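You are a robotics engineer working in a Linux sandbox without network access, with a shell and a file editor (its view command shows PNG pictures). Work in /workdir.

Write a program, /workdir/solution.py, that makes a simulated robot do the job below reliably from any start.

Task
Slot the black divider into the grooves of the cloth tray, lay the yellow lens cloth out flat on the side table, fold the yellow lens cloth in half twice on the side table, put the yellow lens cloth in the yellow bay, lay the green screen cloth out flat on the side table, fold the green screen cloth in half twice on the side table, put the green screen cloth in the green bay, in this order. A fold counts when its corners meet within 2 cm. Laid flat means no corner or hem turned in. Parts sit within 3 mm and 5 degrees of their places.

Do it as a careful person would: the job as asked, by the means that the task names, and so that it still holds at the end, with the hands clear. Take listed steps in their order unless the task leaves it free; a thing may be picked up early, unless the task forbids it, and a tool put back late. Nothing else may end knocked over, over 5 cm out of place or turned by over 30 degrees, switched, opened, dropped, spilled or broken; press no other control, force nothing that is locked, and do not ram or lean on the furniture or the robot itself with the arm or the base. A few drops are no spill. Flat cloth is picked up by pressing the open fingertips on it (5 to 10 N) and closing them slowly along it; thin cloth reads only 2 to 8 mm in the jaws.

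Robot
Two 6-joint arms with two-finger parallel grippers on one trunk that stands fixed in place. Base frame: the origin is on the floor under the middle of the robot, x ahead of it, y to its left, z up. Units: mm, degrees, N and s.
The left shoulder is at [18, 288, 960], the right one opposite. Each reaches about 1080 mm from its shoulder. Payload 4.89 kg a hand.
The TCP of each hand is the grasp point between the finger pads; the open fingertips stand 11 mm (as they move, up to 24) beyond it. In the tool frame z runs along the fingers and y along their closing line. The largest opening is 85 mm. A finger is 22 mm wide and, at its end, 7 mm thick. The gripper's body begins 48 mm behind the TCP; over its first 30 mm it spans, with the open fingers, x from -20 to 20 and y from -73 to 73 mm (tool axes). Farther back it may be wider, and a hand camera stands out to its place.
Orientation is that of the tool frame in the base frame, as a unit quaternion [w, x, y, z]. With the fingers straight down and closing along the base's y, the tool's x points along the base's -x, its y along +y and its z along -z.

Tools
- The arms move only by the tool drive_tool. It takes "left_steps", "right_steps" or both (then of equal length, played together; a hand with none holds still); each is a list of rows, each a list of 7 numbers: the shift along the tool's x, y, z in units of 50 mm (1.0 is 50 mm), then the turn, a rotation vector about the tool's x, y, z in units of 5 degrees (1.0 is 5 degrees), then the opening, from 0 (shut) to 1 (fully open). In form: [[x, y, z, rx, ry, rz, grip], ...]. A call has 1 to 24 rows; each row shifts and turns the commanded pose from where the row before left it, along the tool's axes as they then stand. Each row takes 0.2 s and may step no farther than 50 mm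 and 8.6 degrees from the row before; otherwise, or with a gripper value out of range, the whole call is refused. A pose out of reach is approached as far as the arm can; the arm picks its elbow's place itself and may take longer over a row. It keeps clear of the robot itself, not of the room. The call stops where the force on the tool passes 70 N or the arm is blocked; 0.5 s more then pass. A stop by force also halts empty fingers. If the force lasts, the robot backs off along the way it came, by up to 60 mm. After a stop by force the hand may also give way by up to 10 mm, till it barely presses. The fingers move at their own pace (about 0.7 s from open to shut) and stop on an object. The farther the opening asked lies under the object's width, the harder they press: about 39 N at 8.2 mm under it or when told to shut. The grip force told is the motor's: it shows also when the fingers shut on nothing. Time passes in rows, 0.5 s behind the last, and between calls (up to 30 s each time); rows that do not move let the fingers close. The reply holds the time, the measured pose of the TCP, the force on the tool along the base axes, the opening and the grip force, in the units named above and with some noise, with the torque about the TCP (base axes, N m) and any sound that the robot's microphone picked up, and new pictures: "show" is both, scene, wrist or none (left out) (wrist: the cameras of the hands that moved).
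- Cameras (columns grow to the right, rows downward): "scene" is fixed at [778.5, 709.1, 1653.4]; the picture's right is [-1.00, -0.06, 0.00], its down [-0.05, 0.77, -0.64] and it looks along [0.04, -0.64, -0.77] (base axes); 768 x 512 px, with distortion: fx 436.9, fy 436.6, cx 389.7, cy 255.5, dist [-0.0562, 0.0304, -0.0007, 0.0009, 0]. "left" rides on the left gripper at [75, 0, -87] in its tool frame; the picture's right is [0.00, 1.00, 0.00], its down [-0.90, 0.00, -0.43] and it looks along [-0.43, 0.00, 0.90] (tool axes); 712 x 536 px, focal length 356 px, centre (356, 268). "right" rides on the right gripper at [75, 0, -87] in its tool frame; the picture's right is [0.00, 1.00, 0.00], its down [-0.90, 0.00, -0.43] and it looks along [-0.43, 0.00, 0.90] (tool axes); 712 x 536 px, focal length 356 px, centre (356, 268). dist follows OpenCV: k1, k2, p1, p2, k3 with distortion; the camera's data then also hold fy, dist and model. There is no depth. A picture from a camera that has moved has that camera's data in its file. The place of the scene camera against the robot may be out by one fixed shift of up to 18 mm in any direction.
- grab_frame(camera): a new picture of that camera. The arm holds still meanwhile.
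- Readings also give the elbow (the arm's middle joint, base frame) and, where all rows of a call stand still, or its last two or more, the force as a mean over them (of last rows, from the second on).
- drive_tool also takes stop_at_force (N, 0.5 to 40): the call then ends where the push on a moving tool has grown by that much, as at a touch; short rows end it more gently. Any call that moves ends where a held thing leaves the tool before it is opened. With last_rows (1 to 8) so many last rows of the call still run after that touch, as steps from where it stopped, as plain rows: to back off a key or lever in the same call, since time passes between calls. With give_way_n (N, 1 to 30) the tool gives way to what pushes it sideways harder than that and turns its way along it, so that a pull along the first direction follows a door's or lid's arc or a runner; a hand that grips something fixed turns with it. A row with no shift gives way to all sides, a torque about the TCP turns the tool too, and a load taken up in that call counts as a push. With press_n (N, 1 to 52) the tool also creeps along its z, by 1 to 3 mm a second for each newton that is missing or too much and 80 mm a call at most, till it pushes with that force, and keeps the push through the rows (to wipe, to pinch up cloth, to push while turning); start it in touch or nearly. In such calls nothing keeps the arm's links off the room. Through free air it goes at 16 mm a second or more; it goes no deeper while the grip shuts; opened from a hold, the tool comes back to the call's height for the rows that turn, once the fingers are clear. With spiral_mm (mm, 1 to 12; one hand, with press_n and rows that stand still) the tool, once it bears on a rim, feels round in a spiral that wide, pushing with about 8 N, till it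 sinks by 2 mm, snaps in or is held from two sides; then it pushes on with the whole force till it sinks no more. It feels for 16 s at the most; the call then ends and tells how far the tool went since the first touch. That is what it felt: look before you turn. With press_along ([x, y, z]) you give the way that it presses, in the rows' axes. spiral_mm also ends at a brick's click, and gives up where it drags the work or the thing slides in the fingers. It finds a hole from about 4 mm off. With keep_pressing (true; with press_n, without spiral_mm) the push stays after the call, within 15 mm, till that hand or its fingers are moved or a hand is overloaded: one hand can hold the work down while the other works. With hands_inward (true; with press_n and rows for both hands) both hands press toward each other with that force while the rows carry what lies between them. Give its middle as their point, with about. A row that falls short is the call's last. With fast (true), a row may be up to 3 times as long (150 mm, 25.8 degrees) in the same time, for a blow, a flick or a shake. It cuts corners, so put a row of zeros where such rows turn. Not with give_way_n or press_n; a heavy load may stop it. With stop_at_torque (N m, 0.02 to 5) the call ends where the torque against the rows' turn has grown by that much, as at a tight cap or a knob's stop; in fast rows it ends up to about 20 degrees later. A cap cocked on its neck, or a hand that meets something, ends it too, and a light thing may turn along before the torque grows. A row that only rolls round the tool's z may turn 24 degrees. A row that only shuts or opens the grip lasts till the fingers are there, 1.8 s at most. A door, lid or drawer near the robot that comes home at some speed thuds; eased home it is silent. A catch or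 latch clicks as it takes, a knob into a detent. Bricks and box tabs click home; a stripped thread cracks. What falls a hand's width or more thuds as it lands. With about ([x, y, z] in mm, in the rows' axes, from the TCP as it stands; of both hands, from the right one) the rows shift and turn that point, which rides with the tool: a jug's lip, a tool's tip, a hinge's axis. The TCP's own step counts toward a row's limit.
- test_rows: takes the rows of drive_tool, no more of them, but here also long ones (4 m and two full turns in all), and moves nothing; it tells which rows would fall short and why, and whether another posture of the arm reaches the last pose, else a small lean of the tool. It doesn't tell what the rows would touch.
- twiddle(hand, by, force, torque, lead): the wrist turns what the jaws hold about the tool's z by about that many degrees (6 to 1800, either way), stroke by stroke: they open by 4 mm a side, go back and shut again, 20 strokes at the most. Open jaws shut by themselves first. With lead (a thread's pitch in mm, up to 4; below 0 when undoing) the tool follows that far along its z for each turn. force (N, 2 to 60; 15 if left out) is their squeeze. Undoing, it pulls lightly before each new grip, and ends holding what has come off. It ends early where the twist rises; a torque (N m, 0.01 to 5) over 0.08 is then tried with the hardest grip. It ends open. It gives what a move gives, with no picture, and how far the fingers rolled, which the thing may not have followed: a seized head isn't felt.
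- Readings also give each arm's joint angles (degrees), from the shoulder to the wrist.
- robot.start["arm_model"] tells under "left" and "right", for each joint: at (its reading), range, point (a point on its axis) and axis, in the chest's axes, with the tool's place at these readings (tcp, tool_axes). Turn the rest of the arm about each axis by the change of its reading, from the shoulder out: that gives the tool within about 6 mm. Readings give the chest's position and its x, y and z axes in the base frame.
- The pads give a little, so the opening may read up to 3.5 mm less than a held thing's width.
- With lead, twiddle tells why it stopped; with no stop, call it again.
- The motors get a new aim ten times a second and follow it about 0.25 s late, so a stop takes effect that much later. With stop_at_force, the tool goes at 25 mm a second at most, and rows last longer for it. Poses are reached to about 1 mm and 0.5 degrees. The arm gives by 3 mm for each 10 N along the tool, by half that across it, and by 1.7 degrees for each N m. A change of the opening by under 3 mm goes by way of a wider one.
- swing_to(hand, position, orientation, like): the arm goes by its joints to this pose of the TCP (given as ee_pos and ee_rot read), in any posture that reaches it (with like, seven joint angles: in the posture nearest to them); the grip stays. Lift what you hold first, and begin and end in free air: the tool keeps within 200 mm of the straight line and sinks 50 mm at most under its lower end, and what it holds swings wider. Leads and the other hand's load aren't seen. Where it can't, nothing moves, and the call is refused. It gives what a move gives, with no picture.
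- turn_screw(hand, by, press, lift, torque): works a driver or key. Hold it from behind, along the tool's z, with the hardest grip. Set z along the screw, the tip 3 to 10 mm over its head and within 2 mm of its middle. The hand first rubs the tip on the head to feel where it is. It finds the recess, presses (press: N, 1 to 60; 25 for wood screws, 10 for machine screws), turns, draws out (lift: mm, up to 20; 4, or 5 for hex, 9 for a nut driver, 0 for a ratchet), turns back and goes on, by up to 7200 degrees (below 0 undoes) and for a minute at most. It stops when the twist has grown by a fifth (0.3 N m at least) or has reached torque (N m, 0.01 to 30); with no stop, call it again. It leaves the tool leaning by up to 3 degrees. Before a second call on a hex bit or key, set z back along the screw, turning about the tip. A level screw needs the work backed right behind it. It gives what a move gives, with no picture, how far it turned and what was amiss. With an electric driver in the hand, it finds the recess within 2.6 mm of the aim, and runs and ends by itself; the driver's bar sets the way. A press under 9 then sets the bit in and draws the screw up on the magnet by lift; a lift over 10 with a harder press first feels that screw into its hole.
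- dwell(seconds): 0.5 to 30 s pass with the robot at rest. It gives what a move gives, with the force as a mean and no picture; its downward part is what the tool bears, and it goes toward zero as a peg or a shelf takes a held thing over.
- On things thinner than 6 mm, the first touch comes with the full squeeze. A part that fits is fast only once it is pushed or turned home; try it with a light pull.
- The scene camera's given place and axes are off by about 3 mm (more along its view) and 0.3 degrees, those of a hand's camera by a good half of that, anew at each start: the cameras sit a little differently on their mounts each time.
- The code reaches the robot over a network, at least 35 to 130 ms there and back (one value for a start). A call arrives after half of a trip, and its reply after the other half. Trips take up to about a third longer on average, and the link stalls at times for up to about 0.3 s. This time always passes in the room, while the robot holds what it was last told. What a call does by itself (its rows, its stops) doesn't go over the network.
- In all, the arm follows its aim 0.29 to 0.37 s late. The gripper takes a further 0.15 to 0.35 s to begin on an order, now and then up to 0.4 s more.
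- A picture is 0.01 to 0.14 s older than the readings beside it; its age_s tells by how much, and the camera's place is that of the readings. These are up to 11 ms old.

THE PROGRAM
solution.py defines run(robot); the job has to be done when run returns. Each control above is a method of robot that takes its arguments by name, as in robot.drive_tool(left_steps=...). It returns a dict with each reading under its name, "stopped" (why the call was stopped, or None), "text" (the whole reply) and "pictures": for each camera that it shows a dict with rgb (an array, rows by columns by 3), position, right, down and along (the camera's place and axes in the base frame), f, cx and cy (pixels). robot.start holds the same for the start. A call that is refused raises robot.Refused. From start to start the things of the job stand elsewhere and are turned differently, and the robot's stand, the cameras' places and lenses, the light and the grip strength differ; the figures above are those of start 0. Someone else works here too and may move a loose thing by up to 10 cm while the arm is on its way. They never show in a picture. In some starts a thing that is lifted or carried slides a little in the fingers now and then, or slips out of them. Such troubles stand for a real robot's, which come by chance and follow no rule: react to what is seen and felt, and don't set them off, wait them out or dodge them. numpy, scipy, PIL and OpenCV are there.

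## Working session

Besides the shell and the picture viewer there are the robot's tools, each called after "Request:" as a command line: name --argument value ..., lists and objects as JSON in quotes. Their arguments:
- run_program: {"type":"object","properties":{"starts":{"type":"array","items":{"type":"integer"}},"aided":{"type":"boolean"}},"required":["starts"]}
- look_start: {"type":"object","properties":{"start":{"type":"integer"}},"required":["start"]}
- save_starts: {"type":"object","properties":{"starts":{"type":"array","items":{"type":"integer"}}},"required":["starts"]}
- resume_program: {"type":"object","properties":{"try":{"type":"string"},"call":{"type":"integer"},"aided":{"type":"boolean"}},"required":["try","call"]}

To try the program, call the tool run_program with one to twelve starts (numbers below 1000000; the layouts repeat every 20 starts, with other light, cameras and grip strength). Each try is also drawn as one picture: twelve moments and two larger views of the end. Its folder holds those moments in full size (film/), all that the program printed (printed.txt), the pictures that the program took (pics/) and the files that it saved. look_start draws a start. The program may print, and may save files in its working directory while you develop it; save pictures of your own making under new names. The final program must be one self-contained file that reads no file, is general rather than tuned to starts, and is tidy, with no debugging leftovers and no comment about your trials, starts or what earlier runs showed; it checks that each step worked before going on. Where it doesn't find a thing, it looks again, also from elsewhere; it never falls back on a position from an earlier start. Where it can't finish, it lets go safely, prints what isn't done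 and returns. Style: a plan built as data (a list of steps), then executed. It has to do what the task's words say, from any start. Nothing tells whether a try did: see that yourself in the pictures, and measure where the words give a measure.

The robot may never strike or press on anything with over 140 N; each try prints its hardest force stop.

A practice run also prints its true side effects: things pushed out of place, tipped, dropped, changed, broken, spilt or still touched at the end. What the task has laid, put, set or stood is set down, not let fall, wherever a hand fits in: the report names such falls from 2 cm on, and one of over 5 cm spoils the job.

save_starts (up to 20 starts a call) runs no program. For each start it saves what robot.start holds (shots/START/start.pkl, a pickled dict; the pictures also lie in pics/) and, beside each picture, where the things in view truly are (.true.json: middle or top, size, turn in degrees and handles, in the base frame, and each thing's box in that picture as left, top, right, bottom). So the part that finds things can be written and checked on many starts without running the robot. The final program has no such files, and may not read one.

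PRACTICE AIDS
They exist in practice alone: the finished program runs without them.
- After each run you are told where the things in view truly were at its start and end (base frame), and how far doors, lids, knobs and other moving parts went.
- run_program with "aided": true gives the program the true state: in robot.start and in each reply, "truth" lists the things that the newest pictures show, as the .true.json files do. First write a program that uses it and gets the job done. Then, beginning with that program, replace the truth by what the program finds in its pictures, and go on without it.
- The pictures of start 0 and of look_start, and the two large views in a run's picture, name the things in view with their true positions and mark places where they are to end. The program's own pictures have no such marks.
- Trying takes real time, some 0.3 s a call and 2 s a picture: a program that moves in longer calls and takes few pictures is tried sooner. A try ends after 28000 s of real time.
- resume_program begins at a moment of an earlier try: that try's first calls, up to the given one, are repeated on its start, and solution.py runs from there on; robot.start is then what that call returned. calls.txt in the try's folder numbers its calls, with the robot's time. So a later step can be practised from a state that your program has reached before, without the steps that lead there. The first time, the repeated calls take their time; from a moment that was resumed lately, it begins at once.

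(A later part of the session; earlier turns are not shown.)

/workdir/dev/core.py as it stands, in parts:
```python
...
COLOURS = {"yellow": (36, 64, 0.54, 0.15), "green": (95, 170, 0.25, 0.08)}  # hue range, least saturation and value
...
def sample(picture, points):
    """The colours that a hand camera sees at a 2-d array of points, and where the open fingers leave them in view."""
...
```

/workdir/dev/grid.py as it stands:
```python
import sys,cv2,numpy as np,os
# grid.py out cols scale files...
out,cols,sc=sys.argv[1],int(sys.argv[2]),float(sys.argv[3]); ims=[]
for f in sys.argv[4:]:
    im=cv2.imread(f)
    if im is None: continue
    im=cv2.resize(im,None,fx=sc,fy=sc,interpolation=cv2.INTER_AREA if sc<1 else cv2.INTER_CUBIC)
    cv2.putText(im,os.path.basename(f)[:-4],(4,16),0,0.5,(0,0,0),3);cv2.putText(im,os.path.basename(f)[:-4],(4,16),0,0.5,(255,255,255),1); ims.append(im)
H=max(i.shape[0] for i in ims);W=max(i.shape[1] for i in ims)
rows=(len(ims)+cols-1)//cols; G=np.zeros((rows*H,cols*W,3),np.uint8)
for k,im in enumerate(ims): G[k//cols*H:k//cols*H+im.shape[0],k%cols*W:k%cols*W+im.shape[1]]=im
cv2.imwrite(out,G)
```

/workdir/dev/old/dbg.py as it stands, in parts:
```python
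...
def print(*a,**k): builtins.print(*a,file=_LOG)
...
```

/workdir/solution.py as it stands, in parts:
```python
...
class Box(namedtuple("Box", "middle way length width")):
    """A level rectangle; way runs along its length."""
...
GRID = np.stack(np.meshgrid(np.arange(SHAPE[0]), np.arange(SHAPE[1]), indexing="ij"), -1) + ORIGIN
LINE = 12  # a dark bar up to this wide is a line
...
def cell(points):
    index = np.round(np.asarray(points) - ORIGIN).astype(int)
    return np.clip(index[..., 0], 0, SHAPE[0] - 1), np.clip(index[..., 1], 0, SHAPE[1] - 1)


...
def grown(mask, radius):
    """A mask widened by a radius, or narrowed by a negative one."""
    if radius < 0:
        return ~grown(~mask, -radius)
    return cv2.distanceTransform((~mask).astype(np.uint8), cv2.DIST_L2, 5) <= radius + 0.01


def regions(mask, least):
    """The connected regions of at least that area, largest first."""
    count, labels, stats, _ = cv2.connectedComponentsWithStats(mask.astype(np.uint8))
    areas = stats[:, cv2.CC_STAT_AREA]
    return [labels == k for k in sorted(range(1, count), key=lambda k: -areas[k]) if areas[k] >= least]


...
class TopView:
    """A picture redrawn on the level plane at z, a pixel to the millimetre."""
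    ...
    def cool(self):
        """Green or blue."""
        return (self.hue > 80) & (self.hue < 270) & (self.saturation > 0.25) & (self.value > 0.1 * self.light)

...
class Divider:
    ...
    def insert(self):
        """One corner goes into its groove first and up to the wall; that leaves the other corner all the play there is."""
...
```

View /tmp/a.png

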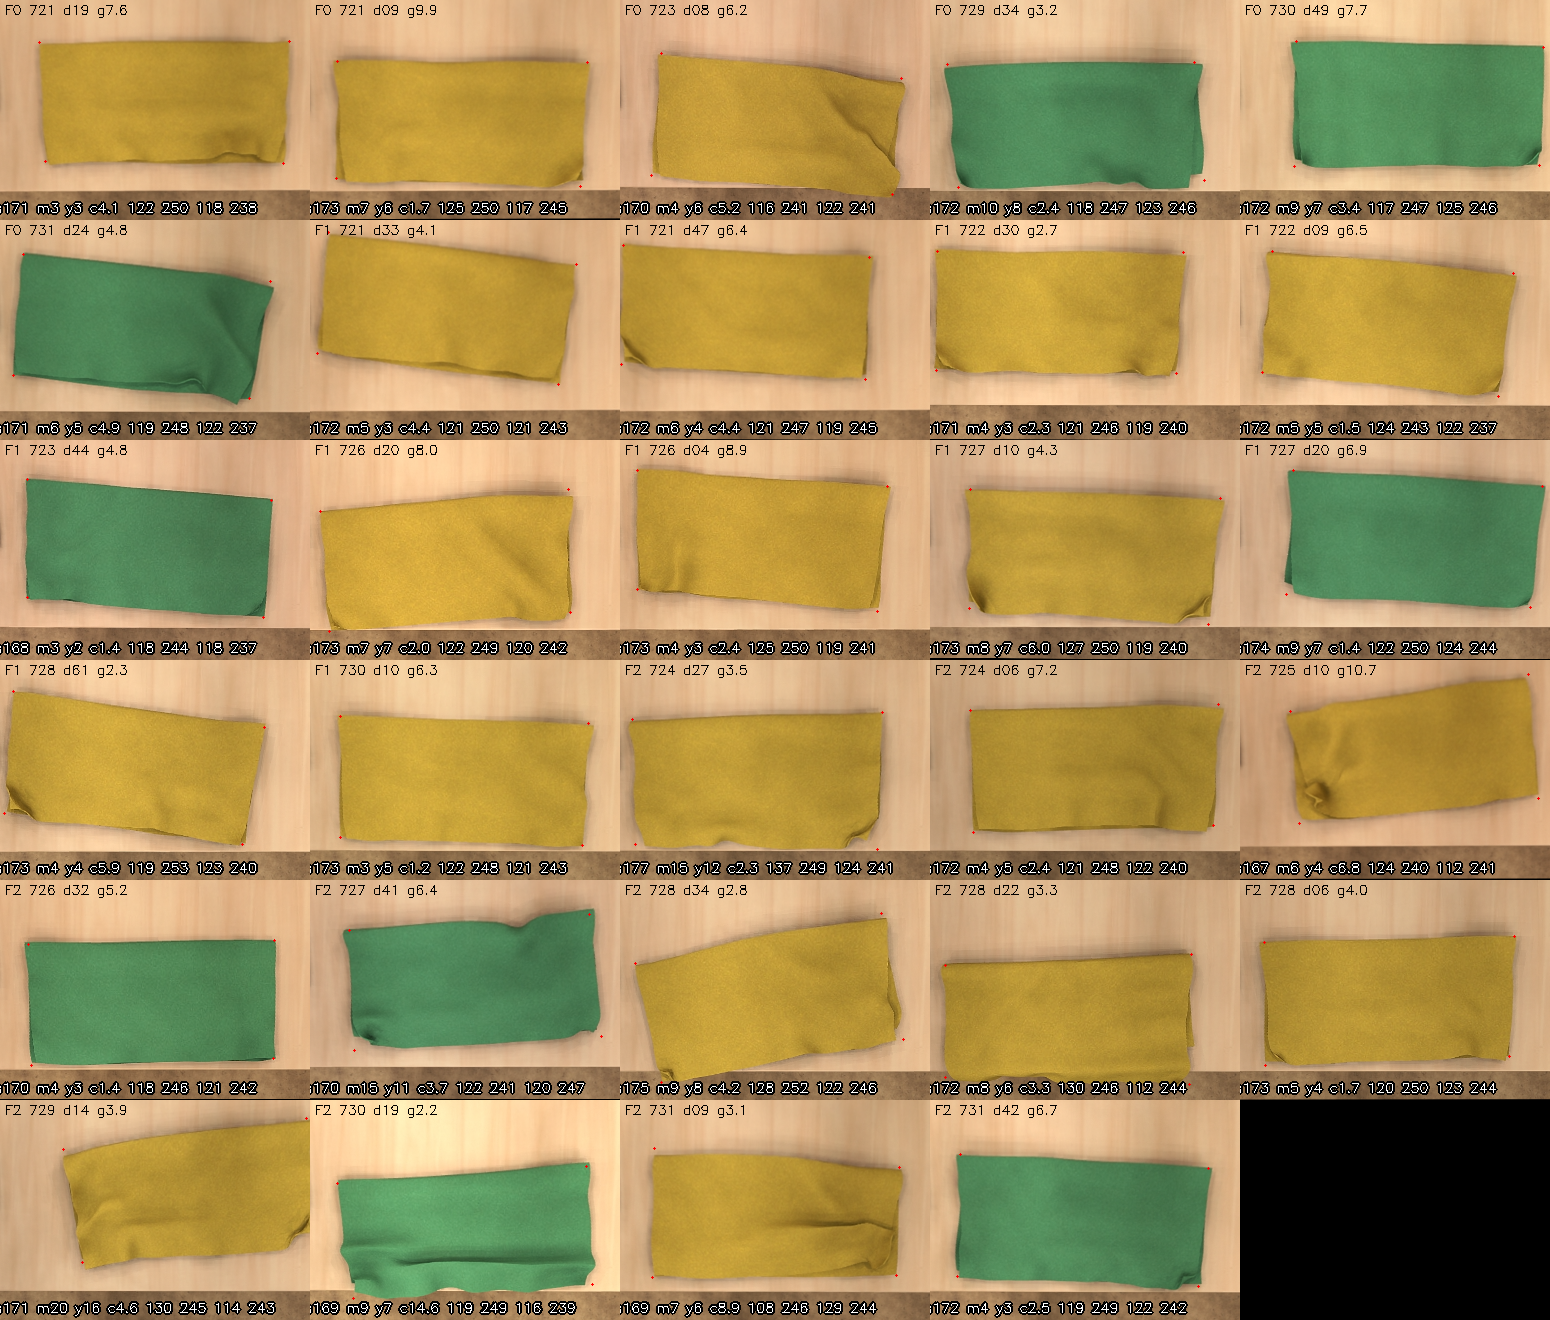

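View /tmp/b.png

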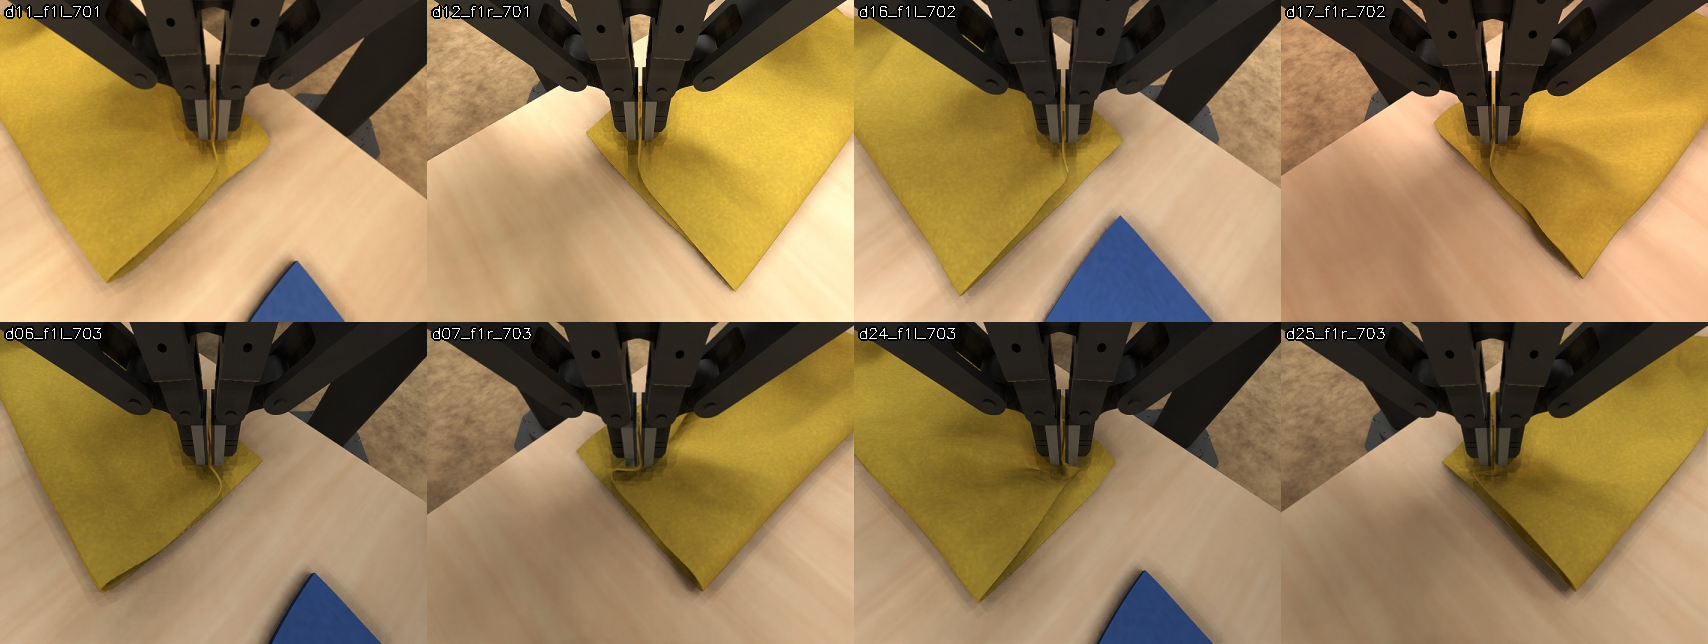

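```bash
cd /workdir && cat > dev/f1s.py <<'E'
import glob,re,sys,numpy as np
R=[]
for d in sorted(sum([glob.glob('/workdir/runs/%s_*'%b) for b in sys.argv[1:]],[])):
    L=open(d+'/log.txt').read().split('\n')
    for i,l in enumerate(L):
        if l.startswith('PINCH fold_toward'):
            seg=L[i:i+20]; v=[x for x in seg if ' half side' in x]; c=[x for x in seg if x.startswith('#')]
            if not v or len(c)<4: continue
            prev=[x for x in L[:i] if ' look side' in x][-1]
            P=lambda x:[np.array(eval(a)) for a in re.findall(r'\] (\[.*?\]) e',x)]; F=lambda x:[np.array(eval(a)) for a in re.findall(r'F(\[.*?\])',x)]
            try:
                t=[(F(x)[1][1]-F(x)[0][1])/2 for x in (c[0],c[1])]; w=[P(x)[0][1]-P(x)[1][1] for x in (L[i-1],c[1])]
            except IndexError: continue
            s=eval(re.search(r'sides (\[.*?\])',v[0]).group(1)); m=lambda x:np.array(eval(re.search(r'mid (\[.*?\])',x).group(1)))
            dm=m(v[0])-m(prev); cr=float(re.search(r'crease [\d.]+ ([\d.]+)',v[0]).group(1)); tag=' '.join(x[5:] for x in L[i-6:i+8] if x.startswith('VARY F'))
            bad=max(s[0],s[2])>126 or min(s[0],s[2])<115
            R.append((t[1],'%s %s %s T%.1f %.1f w%d %d %s dm %s c%.0f %s'%(tag,d[-3:],v[0].split()[1],*t,*w,s,dm,cr,'BAD' if bad else '')))
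for t,x in sorted(R): print(x)
E
python dev/f1s.py 026; echo; python dev/f1s.py 018
```

```text
 831 d58 T0.3 -0.8 w184 183 [111, 246, 123, 242] dm [-64. -14.] c9 BAD
 827 d27 T-0.2 -0.4 w185 184 [123, 246, 121, 240] dm [-60.   3.] c7 
 829 d39 T-0.1 -0.4 w191 190 [117, 249, 123, 240] dm [-67. -11.] c2 
 822 d19 T0.1 -0.3 w182 191 [134, 247, 130, 244] dm [-75.   0.] c1 BAD
 820 d29 T0.1 -0.3 w185 193 [119, 249, 122, 242] dm [-59.   9.] c2 
 820 d57 T-0.1 -0.3 w192 190 [127, 247, 115, 247] dm [-76.   7.] c9 BAD
 823 d07 T0.1 -0.3 w188 190 [124, 251, 125, 243] dm [-71.   3.] c2 
 821 d08 T1.1 -0.2 w184 190 [124, 250, 124, 240] dm [-64.  -4.] c1 
 820 d07 T0.0 -0.1 w189 191 [120, 251, 121, 244] dm [-62.   5.] c1 
 831 d34 T0.0 -0.1 w185 188 [120, 248, 120, 245] dm [-63.  -5.] c2 
 823 d17 T-0.2 -0.1 w184 187 [124, 251, 121, 244] dm [-61.  11.] c1 
 826 d31 T0.3 -0.1 w186 188 [120, 246, 125, 241] dm [-63.   2.] c7 
 829 d21 T0.5 -0.0 w185 185 [120, 241, 120, 245] dm [-67.  -7.] c5 
 830 d36 T-0.7 0.0 w190 186 [116, 242, 118, 241] dm [-61.  -2.] c2 
 831 d50 T0.1 0.0 w189 187 [119, 250, 139, 242] dm [-80.   3.] c2 BAD
 820 d45 T1.0 0.0 w184 189 [123, 256, 122, 237] dm [-70.   4.] c4 
 824 d38 T-0.5 0.1 w188 189 [120, 246, 119, 239] dm [-59.   4.] c1 
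 825 d13 T-0.7 0.1 w190 187 [122, 250, 120, 243] dm [-64.   1.] c1 
 821 d25 T0.2 0.1 w183 188 [127, 246, 108, 240] dm [-72.   0.] c3 BAD
 823 d36 T-0.1 0.1 w180 176 [112, 240, 126, 239] dm [-61.  -7.] c8 BAD
 822 d28 T0.2 0.1 w195 188 [114, 246, 131, 248] dm [-73.  -5.] c7 BAD
 824 d24 T0.1 0.1 w189 190 [121, 247, 121, 240] dm [-59.  -2.] c1 
 827 d05 T0.7 0.1 w183 182 [124, 253, 122, 238] dm [-61.   1.] c6 
 831 d05 T-0.1 0.1 w182 190 [123, 249, 123, 244] dm [-62.   0.] c2 
 830 d10 T-0.1 0.2 w190 185 [118, 245, 123, 237] dm [-61.   0.] c1 
 824 d07 T-0.2 0.2 w193 190 [119, 250, 122, 243] dm [-61.  -1.] c1 
 828 d05 T-0.1 0.2 w195 192 [109, 245, 133, 242] dm [-76.   8.] c9 BAD
 826 d13 T-0.2 0.4 w190 186 [126, 247, 122, 244] dm [-68. -12.] c6 
 826 d51 T0.0 0.4 w183 186 [121, 247, 134, 244] dm [-87.  19.] c7 BAD
 825 d49 T0.2 0.5 w189 189 [127, 249, 119, 245] dm [-68.   3.] c1 BAD
 826 d27 T0.7 0.5 w187 187 [114, 244, 134, 248] dm [-77.  11.] c2 BAD
 822 d34 T-0.3 0.6 w187 187 [124, 250, 120, 241] dm [-63.  -2.] c1 
 823 d58 T-0.5 0.6 w191 191 [117, 257, 124, 243] dm [-65.  -2.] c6 
 828 d17 T0.2 0.7 w189 190 [123, 250, 122, 243] dm [-66.   1.] c2 
 825 d33 T-0.4 0.8 w184 192 [122, 246, 119, 249] dm [-70.  -5.] c1 
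 830 d25 T0.1 0.8 w191 185 [118, 246, 130, 236] dm [-82. -11.] c2 BAD
 831 d18 T0.6 0.8 w183 188 [120, 244, 120, 250] dm [-63.  -5.] c2 
 823 d25 T1.4 2.0 w186 189 [105, 250, 107, 246] dm [-77.   9.] c16 BAD
 820 d18 T2.4 4.3 w188 190 [124, 250, 100, 243] dm [-94.  35.] c3 BAD

F2 730 d19 T0.2 -0.8 w187 182 [119, 249, 116, 239] dm [-73.   0.] c15 
F1 728 d61 T0.9 -0.7 w189 182 [119, 253, 123, 240] dm [-62.   8.] c6 
F2 731 d09 T-0.2 -0.5 w187 196 [108, 246, 129, 244] dm [-63.  -2.] c9 BAD
F2 725 d10 T0.1 -0.4 w187 188 [124, 240, 112, 241] dm [-63.   1.] c7 BAD
F0 721 d09 T0.4 -0.3 w188 189 [125, 250, 117, 245] dm [-66.   4.] c2 
F2 731 d42 T0.4 -0.3 w185 190 [119, 249, 122, 242] dm [-62.   4.] c2 
F1 721 d47 T0.2 -0.2 w191 187 [121, 247, 119, 245] dm [-62.   9.] c4 
F0 721 d19 T0.6 -0.2 w190 186 [122, 250, 118, 238] dm [-63.  -3.] c4 
F1 726 d20 T-0.2 -0.2 w188 189 [122, 249, 120, 242] dm [-65.   6.] c2 
F1 727 d10 T0.2 -0.2 w193 186 [127, 250, 119, 240] dm [-66.  -1.] c6 BAD
F2 728 d22 T0.7 -0.2 w190 185 [130, 246, 112, 244] dm [-87.  10.] c3 BAD
F2 724 d06 T-0.3 -0.1 w192 192 [121, 248, 122, 240] dm [-61.  -5.] c2 
F1 721 d33 T0.2 -0.1 w185 188 [121, 250, 121, 243] dm [-65.   5.] c4 
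F0 730 d49 T-0.2 -0.1 w186 190 [117, 247, 125, 246] dm [-63.  -2.] c3 
F1 723 d44 T0.1 0.0 w190 188 [118, 244, 118, 237] dm [-60.   2.] c1 
F1 722 d09 T0.2 0.1 w182 182 [124, 243, 122, 237] dm [-66.   7.] c2 
F2 726 d32 T0.5 0.2 w182 192 [118, 246, 121, 242] dm [-60.   2.] c1 
F2 728 d34 T0.3 0.2 w190 191 [128, 252, 122, 246] dm [-72.  -1.] c4 BAD
F0 729 d34 T-0.2 0.2 w190 184 [118, 247, 123, 246] dm [-69.   4.] c2 
F0 723 d08 T0.4 0.2 w188 189 [116, 241, 122, 241] dm [-67.  -6.] c5 
F2 729 d14 T-0.1 0.3 w185 192 [130, 245, 114, 243] dm [-68.  -6.] c5 BAD
F0 731 d24 T-0.2 0.3 w188 188 [119, 248, 122, 237] dm [-66.  -4.] c5 
F1 730 d10 T-0.2 0.3 w192 194 [122, 248, 121, 243] dm [-59.  -1.] c1 
F1 726 d04 T-0.3 0.4 w195 188 [125, 250, 119, 241] dm [-60.  -3.] c2 
F1 727 d20 T-0.3 0.5 w194 192 [122, 250, 124, 244] dm [-66.  -1.] c1 
F1 722 d30 T0.7 0.8 w189 189 [121, 246, 119, 240] dm [-61.   4.] c2 
F2 728 d06 T-0.1 0.9 w191 189 [120, 250, 123, 244] dm [-62.   0.] c2 
F2 727 d41 T0.6 0.9 w191 190 [122, 241, 120, 247] dm [-65.  -1.] c4 
F2 724 d27 T0.2 1.4 w191 192 [137, 249, 124, 241] dm [-82.  10.] c2 BAD
```

```bash
cd /workdir && grep -n -v "^#" runs/026_start821/log.txt | sed -n 8,60p | cut -c1-170; grep -h -B1 "fell short" runs/026_*/log.txt | cut -c1-200; grep -h -B2 "grip was lost" runs/026_*/log.txt | cut -c1-250;  grep -h "INSERT\|seated top" runs/026_*/log.txt | tr '\n' ' '
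```

```text
19:  line ([660.5, -270.0], 161, 6)
25:  tray [ 819.5 -454.8] -0.21 [327.  157.1 327.  156.9]
27:  plate end 80.8
35:INSERT 0 depth 4.3
39:  tray [ 820.  -455.3] -0.15 [328.  156.5 328.  158.2]
40:  seated line at -0.5 contrast 0.24
41:  seated line at 1.0 contrast 0.46
45:  seated top -0.3
50:  seated top -0.4
52:STEP slide the divider's stand out of the way 0 clk 82
54:  line ([659.2, -269.5], 160, 6)
55:STAND Box(middle=array([ 659.20678711, -269.5015564 ]), way=array([0.00751857, 0.99997174]), length=160.02560424804688, width=5.766783237457275)
64:  line ([645.7, 311.0], 137, 5)
66:  line None
69:  line ([645.5, 309.5], 134, 6)
71:  line None
74:  line ([645.0, 307.5], 130, 5)
76:  line None
78:  line ([645.5, 322.5], 160, 6)
80:  line ([645.4, 309.5], 134, 5)
82:  line None
86:  line ([645.5, 308.0], 131, 6)
88:  line None
89:SETBACK the divider's stand is not in view
90:STEP slide the divider's stand out of the way 1 clk 136
92:  line ([645.2, 310.5], 136, 6)
94:  line None
97:  line ([645.7, 311.0], 137, 5)
99:  line None
102:  line ([646.0, 309.0], 133, 5)
104:  line None
106:  line ([646.0, 322.5], 160, 5)
108:  line ([645.0, 311.5], 138, 5)
110:  line None
114:  line ([645.5, 308.0], 131, 6)
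116:  line None
117:SETBACK the divider's stand is not in view
119:  line ([645.5, 311.5], 138, 6)
121:  line None
124:  line ([645.5, 309.5], 134, 6)
126:  line None
129:  line ([645.5, 310.0], 135, 6)
131:  line None
133:  line ([645.5, 322.5], 160, 6)
135:  line ([645.5, 311.0], 137, 6)
137:  line None
141:  line ([645.8, 309.0], 133, 6)
143:  line None
144:SETBACK the divider's stand is not in view
145:STEP slide the divider's stand out of the way 2 clk 207
147:  line ([645.5, 310.5], 136, 6)
149:  line None
152:  line ([645.5, 306.5], 130, 6)
#313 t3204 clk 790.5 L[8] [734, -213, 779] e73 F[0.2, -0.5, 0.0] g26.4 || left hand out of reach, approached as far as the arm can: row 2 (row 2: joint 3 at its end (1 is at the shoulder); short by 6.
SETBACK an arm fell short
--
#333 t3684 clk 900.3 L[8] [714, -232, 779] e71 F[-0.4, 0.4, -0.1] g24.8 || left hand out of reach, approached as far as the arm can: row 3 (row 3: joint 3 at its end (1 is at the shoulder); short by 1
SETBACK an arm fell short
--
#335 t3688 clk 903.2 L[6] [713, -231, 818] e30 F[0.5, 0.3, -0.1] g44.7 || left hand out of reach, approached as far as the arm can: row 4 (row 4: joint 3 at its end (1 is at the shoulder); short by 9.
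SETBACK an arm fell short
--
#193 t2140 clk 501.0 L[8] [762, -183, 781] e72 F[0.4, -0.1, 0.4] g22.3 || left hand out of reach, approached as far as the arm can: row 3 (row 3: joint 3 at its end (1 is at the shoulder); short by 18
SETBACK an arm fell short
--
#258 t2801 clk 673.0 L[8] [711, -234, 810] e37 F[-0.8, 0.6, -0.3] g28.7 || left hand out of reach, approached as far as the arm can: row 6 (row 6: joint 3 at its end (1 is at the shoulder); short by 1
SETBACK an arm fell short
--
#260 t2805 clk 675.8 L[6] [709, -232, 842] e39 F[-0.2, 0.0, 0.6] g48.6 || left hand out of reach, approached as far as the arm can: row 4 (row 4: joint 3 at its end (1 is at the shoulder); short by 17
SETBACK an arm fell short
PINCH lay_out [('l', 2.5, 2.5), ('r', 8.8, 8.8)]
#226 t2408 clk 559.8 L[8] [690, 34, 989] e22 F[-0.9, -0.4, 0.3] g2.5 R[8] [689, -157, 990] e22 F[-0.4, -0.2, 0.5] g0.0 STOP stopped in row 8 (right hand): the held thing left the tool; the comma
SETBACK the grip was lost
--
#51 t443 clk 117.3 L[16] [742, -220, 1096] e1 F[-1.6, -0.3, 1.0] g1.2
#52 t462 clk 121.7 L[18] [748, 111, 801] e4 F[1.1, -0.6, -0.5] g0.2 STOP stopped in row 18 (left hand): the held thing left the tool; the comma
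SETBACK the grip was lost
INSERT 0 depth 4.7   seated top -0.5   seated top -0.8 INSERT 0 depth 4.3   seated top -0.3   seated top -0.4 INSERT 0 depth 5.2   seated top -0.8   seated top -0.6 INSERT 0 depth 10.4 INSERT -2 depth 4.0   seated top -0.6   seated top -0.6 INSERT 0 depth 4.8   seated top -0.7   seated top -0.5 INSERT 0 depth 4.0   seated top -0.6   seated top -0.5 INSERT 0 depth 4.1   seated top -0.6   seated top -0.5 INSERT 0 depth 3.2   seated top -0.4   seated top -0.3 INSERT 0 depth 4.9   seated top -0.7   seated top -0.5 INSERT 0 depth 4.0   seated top -0.8   seated top -0.3 INSERT 0 depth 3.5   seated top -0.5   seated top -0.5 INSERT 0 depth 5.1   seated top -0.3   seated top -0.3 
```

```bash
cd /workdir && sed -n 62,66p runs/026_start821/log.txt | cut -c1-150; ls runs/026_start821/pics | grep png | sed -n 10,30p | tr '\n' ' '; python dev/grid.py /tmp/a.png 3 0.7 $(ls runs/026_start821/pics/*left.png | sed -n '9,11p')
```

```text
#43 t308 clk 100.1 L[3] [646, 357, 839] e1 F[0.5, 0.2, -0.2] g55.4
#44 t316 clk 101.6 L[4] [648, 323, 914] e0 F[-0.5, -0.2, 1.1] g85.4
  line ([645.7, 311.0], 137, 5)
#45 t323 clk 103.0 L[3] [646, 311, 913] e1 F[0.2, -0.4, -0.4] g85.4
  line None
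015_left.png 015_right.png 022_right.png 023_right.png 037_right.png 048_left.png 048_right.png 058_left.png 060_left.png 061_left.png 061_right.png 062_left.png 062_right.png 064_left.png 065_left.png 065_right.png 066_left.png 066_right.png 068_left.png 069_left.png 070_left.png 
```

View /tmp/a.png

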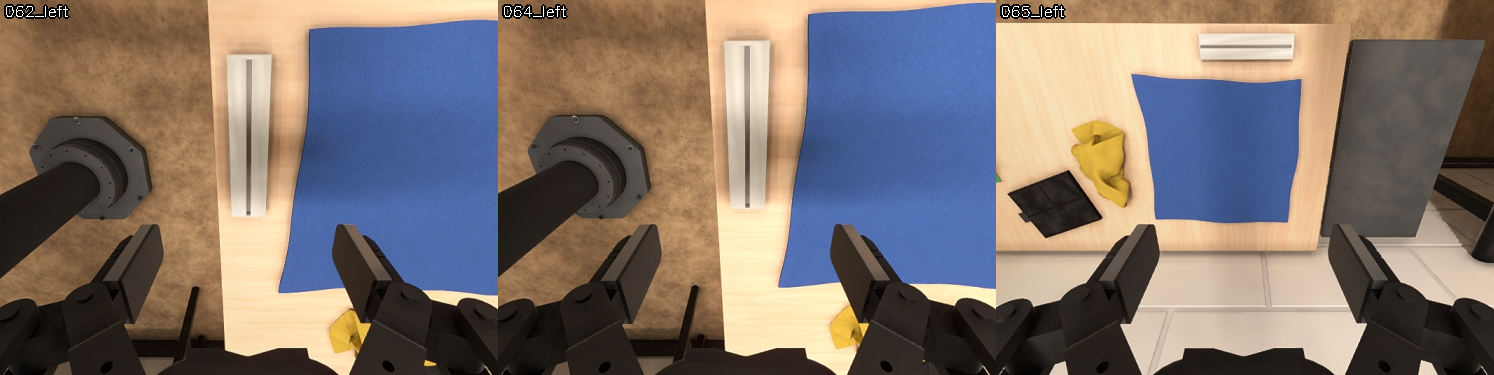

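```bash
cd /workdir && cat runs/026_start821/pics/062_left.json | cut -c1-400; cat > /tmp/st.py <<'E'
import sys,glob,json,re; sys.path.insert(0,'.')
from solution import *
def load(f):
    j=json.load(open(f[:-3]+'json')); j=j.get('camera',j) if isinstance(j.get('camera'),dict) else j
    return dict({k:np.array(j[k]) for k in ('position','right','down','along')},f=j['f'],cx=j['cx'],cy=j['cy'],rgb=cv2.imread(f)[:,:,::-1].copy())
def lines(self,width,depth):
    around = cv2.morphologyEx(self.value, cv2.MORPH_CLOSE, np.ones((width, width))) + 1e-3
    darkest = cv2.erode(self.value, np.ones((7, 7)))
    return ((self.value < (around + darkest) / 2) & (darkest < depth * around) & ~grown(self.cool(), 2)) * (1 - self.value / around)
top=(GRID[...,0]>610)&(GRID[...,0]<1110)&(GRID[...,1]>-565)&(GRID[...,1]<495)
if __name__=='__main__':
  for d in sorted(glob.glob('runs/026_*')+glob.glob('runs/018_*')):
    out=[];n=0
    for f in sorted(glob.glob(d+'/pics/*left.png')):
        p=load(f)
        if abs(p['position'][2]-1001)<4 and n<3:
            n+=1; v=TopView(p,754); s=''
            for depth in (0.7,0.8,0.86):
                dark=lines(v,LINE,depth)*v.seen*grown(top,25)
                b=[Box.around(GRID[r]) for r in regions(dark>0,250)]
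                s+=' '+'+'.join('%.0fx%.0f'%(x.length,x.width) for x in b if x.length>100 and x.width<25 and top[cell(x.middle)])+','
            out.append(s)
    print(d[-3:],' |'.join(out))
E
python /tmp/st.py
```

```text
{"position": [645.5, 394.5, 1001.1], "right": [1.0, 0.0086, 0.0001], "down": [0.0076, -0.9035, 0.4284], "along": [0.0038, -0.4284, -0.9036], "f": 355.9, "cx": 356.0, "cy": 268.0, "age_s": 0.049}
720 
721  161x6, 158x6+161x6, 159x6+161x6+107x8, | 161x5, 161x5, 161x5+131x7,
722  159x6, 159x6+132x6, 159x6+158x6, | 160x6, 160x6+114x6, 160x6+157x6+121x7+114x8,
723  160x5, 160x5+123x6, 160x5+158x6+119x7, | 160x5, 160x5+129x6, 160x5+157x6+126x7,
724  161x7+162x6+113x11, 161x7+162x6+113x11, 163x9+161x7+162x6+113x11, | 161x6, 161x6+131x6, 161x6+160x6+105x6, | 162x6, 162x6+160x6, 162x6+160x6+157x10,
725  158x6+160x6, 153x17+158x6+160x6, 156x10+153x23+158x6+115x10+160x6, | 159x6, 159x6+123x6, 159x6+142x6+112x6, | 159x6, 159x6+140x6, 159x6+159x6+103x6,
726  162x6+126x6+107x11, 162x6+161x7+140x10+107x12, 162x6+161x7+106x13+140x14, | 161x6, 157x7+161x6, 160x7+161x6+119x8, | 162x6, 157x7+162x6, 160x7+162x6+113x8,
727  162x6, 162x6+125x5, 162x6+159x5, | 162x6, 162x6+125x6, 162x6+160x6+113x6,
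728  162x7+162x6+143x12, 162x7+143x19+162x6, 160x10+162x7+143x19+162x6, | 162x5, 162x5+140x7, 162x5+160x7+127x7, | 162x5, 162x5+103x6, 162x5+129x7+158x6,
729  146x5, 162x6+158x7, 162x6+159x7+117x7, | 160x6, 160x6+131x5, 160x6+157x5+106x6, | 161x6, 161x6+132x6, 161x6+158x6+106x5,
730  161x6+182x21, 179x9+182x23+161x6+163x6, 179x9+161x6+163x6, | 161x6, 161x6+153x6, 161x6+160x6+125x7, | 162x6, 162x6+155x6, 162x6+161x6+101x7,
731  162x6+120x11, 162x6+162x6+103x6+120x11, 157x6+162x6+162x6+103x8+120x11, | 162x6, 162x6+127x6, 162x6+127x8+159x6, | 162x6, 162x6+110x6, 162x6+133x6,
820  162x5+107x5, 162x5+162x6+102x12+102x6, 162x5+162x6+102x12+102x6, | 163x6, 163x6+128x6, 163x6+160x6, | 162x6, 162x6+128x6, 162x6+160x6+102x6,
821  137x5, 160x6+113x6, 160x6+159x6+111x8, | 117x5, 160x6, 160x6+148x5, | 134x6, 160x6, 160x6+156x6,
822  161x6, 161x6+149x6, 161x6+106x7, | 161x5, 161x5+147x6, 159x7+161x5+115x7, | 161x6+109x15, 161x6+109x15, 161x6+178x15+133x12+109x17,
823  163x6, 163x6+146x6, 163x6+160x6+135x8, | 163x6, 163x6+161x6, 163x6+161x6+124x7,
824  161x7+162x6+104x10, 161x7+162x6+104x11, 161x7+162x6+104x11, | 162x6, 162x6+118x6, 162x6+131x6+106x7, | 144x6, 161x6+112x6, 161x6+159x6+118x6,
825  160x7+162x6, 160x7+145x20+162x6, 161x11+160x7+145x20+162x6+109x10, | 162x6, 162x6+142x6, 162x6+160x6, | 162x6, 162x6+138x6, 162x6+159x6+113x6,
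826  161x6+108x6+155x12+115x11, 161x6+161x6+115x11+136x7+155x12, 161x6+161x6+115x11+155x12+136x7, | 161x6, 161x6+128x6, 158x6+161x6+104x6, | 161x5, 161x5+132x6, 161x5+160x6+107x6,
827  162x6, 162x6+127x6, 162x6+160x6+110x6, | 161x6, 161x6+146x6, 161x6+159x6+105x7,
828  160x7+161x6, 160x7+138x19+161x6, 159x9+160x7+138x19+161x6, | 161x5, 161x5+131x6, 161x5+160x6+109x5, | 161x5, 161x5+135x6, 161x5+159x6+105x6,
829  161x6, 161x6+156x6, 161x6+160x6, | 161x5, 161x5+125x6, 161x5+159x6,
830  159x6, 159x6, 159x6, | 159x6, 108x20+159x6, 108x20+159x6, | 159x6+188x22, 188x22+159x6+150x12+159x7, 188x23+150x15+159x8+159x6,
831  161x18+161x6, 161x18+161x6+161x6+103x7+105x5, 161x18+161x8+161x6+161x6+103x9+105x5, | 135x19+161x6, 150x23+161x6+160x6, 161x6+160x6+137x6, | 160x6, 160x6+158x6+105x5, 160x6+159x6+136x7+106x5,
```

```bash
cd /workdir && cat > /tmp/hg.py <<'E'
exec(open('/tmp/st.py').read().split("if __name__")[0])
for d in sorted(glob.glob('runs/026_*')):
    H=sorted(glob.glob(d+'/d*_hang*')); k=0
    for f in sorted(glob.glob(d+'/pics/*left.png')):
        p=load(f)
        if abs(p['position'][2]-1081)<4 and p['right'][0]>0.9:
            x,y=p['position'][0],p['position'][1]-75-320
            a,h=np.meshgrid(np.arange(-120,121.),np.arange(0,140.))
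            rgb,seen=sample(p,np.dstack([x+a,np.full(a.shape,y),740+h]))
            hsv=cv2.cvtColor(rgb.astype(np.float32)/255,cv2.COLOR_RGB2HSV); o=[]
            for c,(lo,hi,s,v) in COLOURS.items():
                m=(hsv[...,0]>lo)&(hsv[...,0]<hi)&(hsv[...,1]>s)&(hsv[...,2]>v)&seen
                o.append('%s %s'%(c[0],[int(m[h<t].sum()) for t in (20,40,50,60,70,80)]))
            print(H[k][-16:],'seen to',int(h[seen].max()),o); k+=1
E
python /tmp/hg.py; python - <<'E'
import glob,re
for d in sorted(glob.glob('/workdir/runs/026_*')):
    L=open(d+'/log.txt').read().split('\n')
    for i,l in enumerate(L):
        if l.startswith('STEP put') and l.split()[-3]=='0':
            p=[x for x in L[i:i+14] if ' peek ' in x][0]; q=[x for x in L[:i] if ' quarter ' in x][-1]
            print(d[-3:],[re.search(r'sides (\[.*?\]).*mid (\[.*?\])',x).groups() for x in (q,p)])
E
```

```text
d11_hang_820.jpg seen to 107 ['y [0, 0, 0, 0, 0, 134]', 'g [0, 0, 0, 0, 44, 270]']
d33_hang_820.jpg seen to 101 ['y [0, 0, 0, 0, 0, 0]', 'g [1954, 4548, 5839, 7106, 8308, 9441]']
d12_hang_821.jpg seen to 103 ['y [0, 0, 0, 6, 234, 685]', 'g [0, 0, 0, 24, 224, 579]']
d29_hang_821.jpg seen to 102 ['y [0, 0, 0, 0, 0, 0]', 'g [0, 0, 0, 0, 0, 43]']
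d38_hang_822.jpg seen to 103 ['y [1760, 4306, 5580, 6819, 8001, 9152]', 'g [0, 0, 0, 11, 175, 501]']
d40_hang_823.jpg seen to 106 ['y [1227, 3590, 4889, 6207, 7498, 8736]', 'g [0, 0, 0, 4, 221, 634]']
d11_hang_824.jpg seen to 103 ['y [0, 0, 0, 0, 42, 340]', 'g [0, 0, 0, 0, 132, 457]']
d28_hang_824.jpg seen to 100 ['y [0, 0, 0, 0, 0, 0]', 'g [2576, 5187, 6452, 7678, 8853, 9991]']
d42_hang_824.jpg seen to 104 ['y [0, 0, 0, 0, 0, 0]', 'g [0, 0, 0, 0, 86, 580]']
d17_hang_825.jpg seen to 101 ['y [2613, 5251, 6520, 7752, 8942, 10074]', 'g [0, 0, 0, 54, 211, 536]']
d56_hang_825.jpg seen to 103 ['y [2191, 4714, 5941, 7137, 8282, 9395]', 'g [0, 0, 0, 4, 129, 337]']
d20_hang_826.jpg seen to 99 ['y [0, 0, 3, 3, 106, 433]', 'g [0, 0, 0, 44, 317, 766]']
d09_hang_827.jpg seen to 102 ['y [0, 83, 533, 1850, 3246, 4632]', 'g [0, 0, 0, 27, 251, 763]']
d31_hang_827.jpg seen to 104 ['y [0, 0, 0, 0, 7, 380]', 'g [0, 0, 0, 0, 12, 225]']
d27_hang_828.jpg seen to 100 ['y [0, 0, 0, 0, 208, 643]', 'g [0, 0, 4, 160, 583, 1132]']
d28_hang_829.jpg seen to 102 ['y [0, 0, 0, 0, 32, 346]', 'g [0, 0, 0, 103, 301, 695]']
d43_hang_829.jpg seen to 101 ['y [0, 0, 0, 0, 0, 0]', 'g [0, 0, 0, 0, 0, 174]']
d22_hang_831.jpg seen to 104 ['y [1544, 3997, 5218, 6400, 7531, 8623]', 'g [0, 0, 0, 57, 268, 634]']
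820 [('[123, 121, 120, 126]', '[681.0, -131.0]'), ('[113, 125, 113, 129]', '[639.0, -126.0]')]
820 [('[117, 120, 125, 123]', '[677.0, -120.0]'), ('[113, 126, 129, 126]', '[640.0, -119.0]')]
821 [('[123, 125, 126, 123]', '[688.0, -129.0]'), ('[117, 127, 124, 126]', '[639.0, -129.0]')]
821 [('[128, 125, 120, 121]', '[659.0, -124.0]'), ('[125, 124, 123, 124]', '[642.0, -123.0]')]
822 [('[124, 124, 124, 124]', '[701.0, -144.0]'), ('[114, 127, 123, 128]', '[632.0, -139.0]')]
823 [('[125, 119, 122, 127]', '[724.0, -160.0]'), ('[121, 123, 101, 129]', '[634.0, -160.0]')]
824 [('[117, 124, 124, 122]', '[681.0, -137.0]'), ('[113, 126, 127, 126]', '[638.0, -137.0]')]
824 [('[119, 120, 120, 126]', '[685.0, -122.0]'), ('[108, 122, 112, 131]', '[638.0, -124.0]')]
825 [('[116, 122, 122, 124]', '[684.0, -136.0]'), ('[107, 124, 114, 127]', '[639.0, -135.0]')]
826 [('[124, 125, 124, 125]', '[677.0, -150.0]'), ('[121, 127, 127, 126]', '[649.0, -149.0]')]
826 [('[114, 120, 125, 121]', '[685.0, -129.0]'), ('[113, 124, 126, 121]', '[642.0, -132.0]')]
827 [('[124, 115, 128, 124]', '[698.0, -133.0]'), ('[122, 117, 129, 128]', '[644.0, -135.0]')]
828 [('[123, 123, 124, 120]', '[672.0, -154.0]'), ('[127, 125, 124, 123]', '[655.0, -155.0]')]
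829 [('[117, 121, 120, 119]', '[689.0, -132.0]'), ('[119, 122, 123, 123]', '[646.0, -140.0]')]
829 [('[121, 121, 121, 118]', '[714.0, -178.0]'), ('[123, 124, 112, 118]', '[637.0, -181.0]')]
830 [('[121, 122, 120, 121]', '[696.0, -107.0]'), ('[107, 123, 117, 127]', '[637.0, -109.0]')]
831 [('[120, 120, 122, 127]', '[694.0, -129.0]'), ('[106, 125, 110, 130]', '[637.0, -125.0]')]
```

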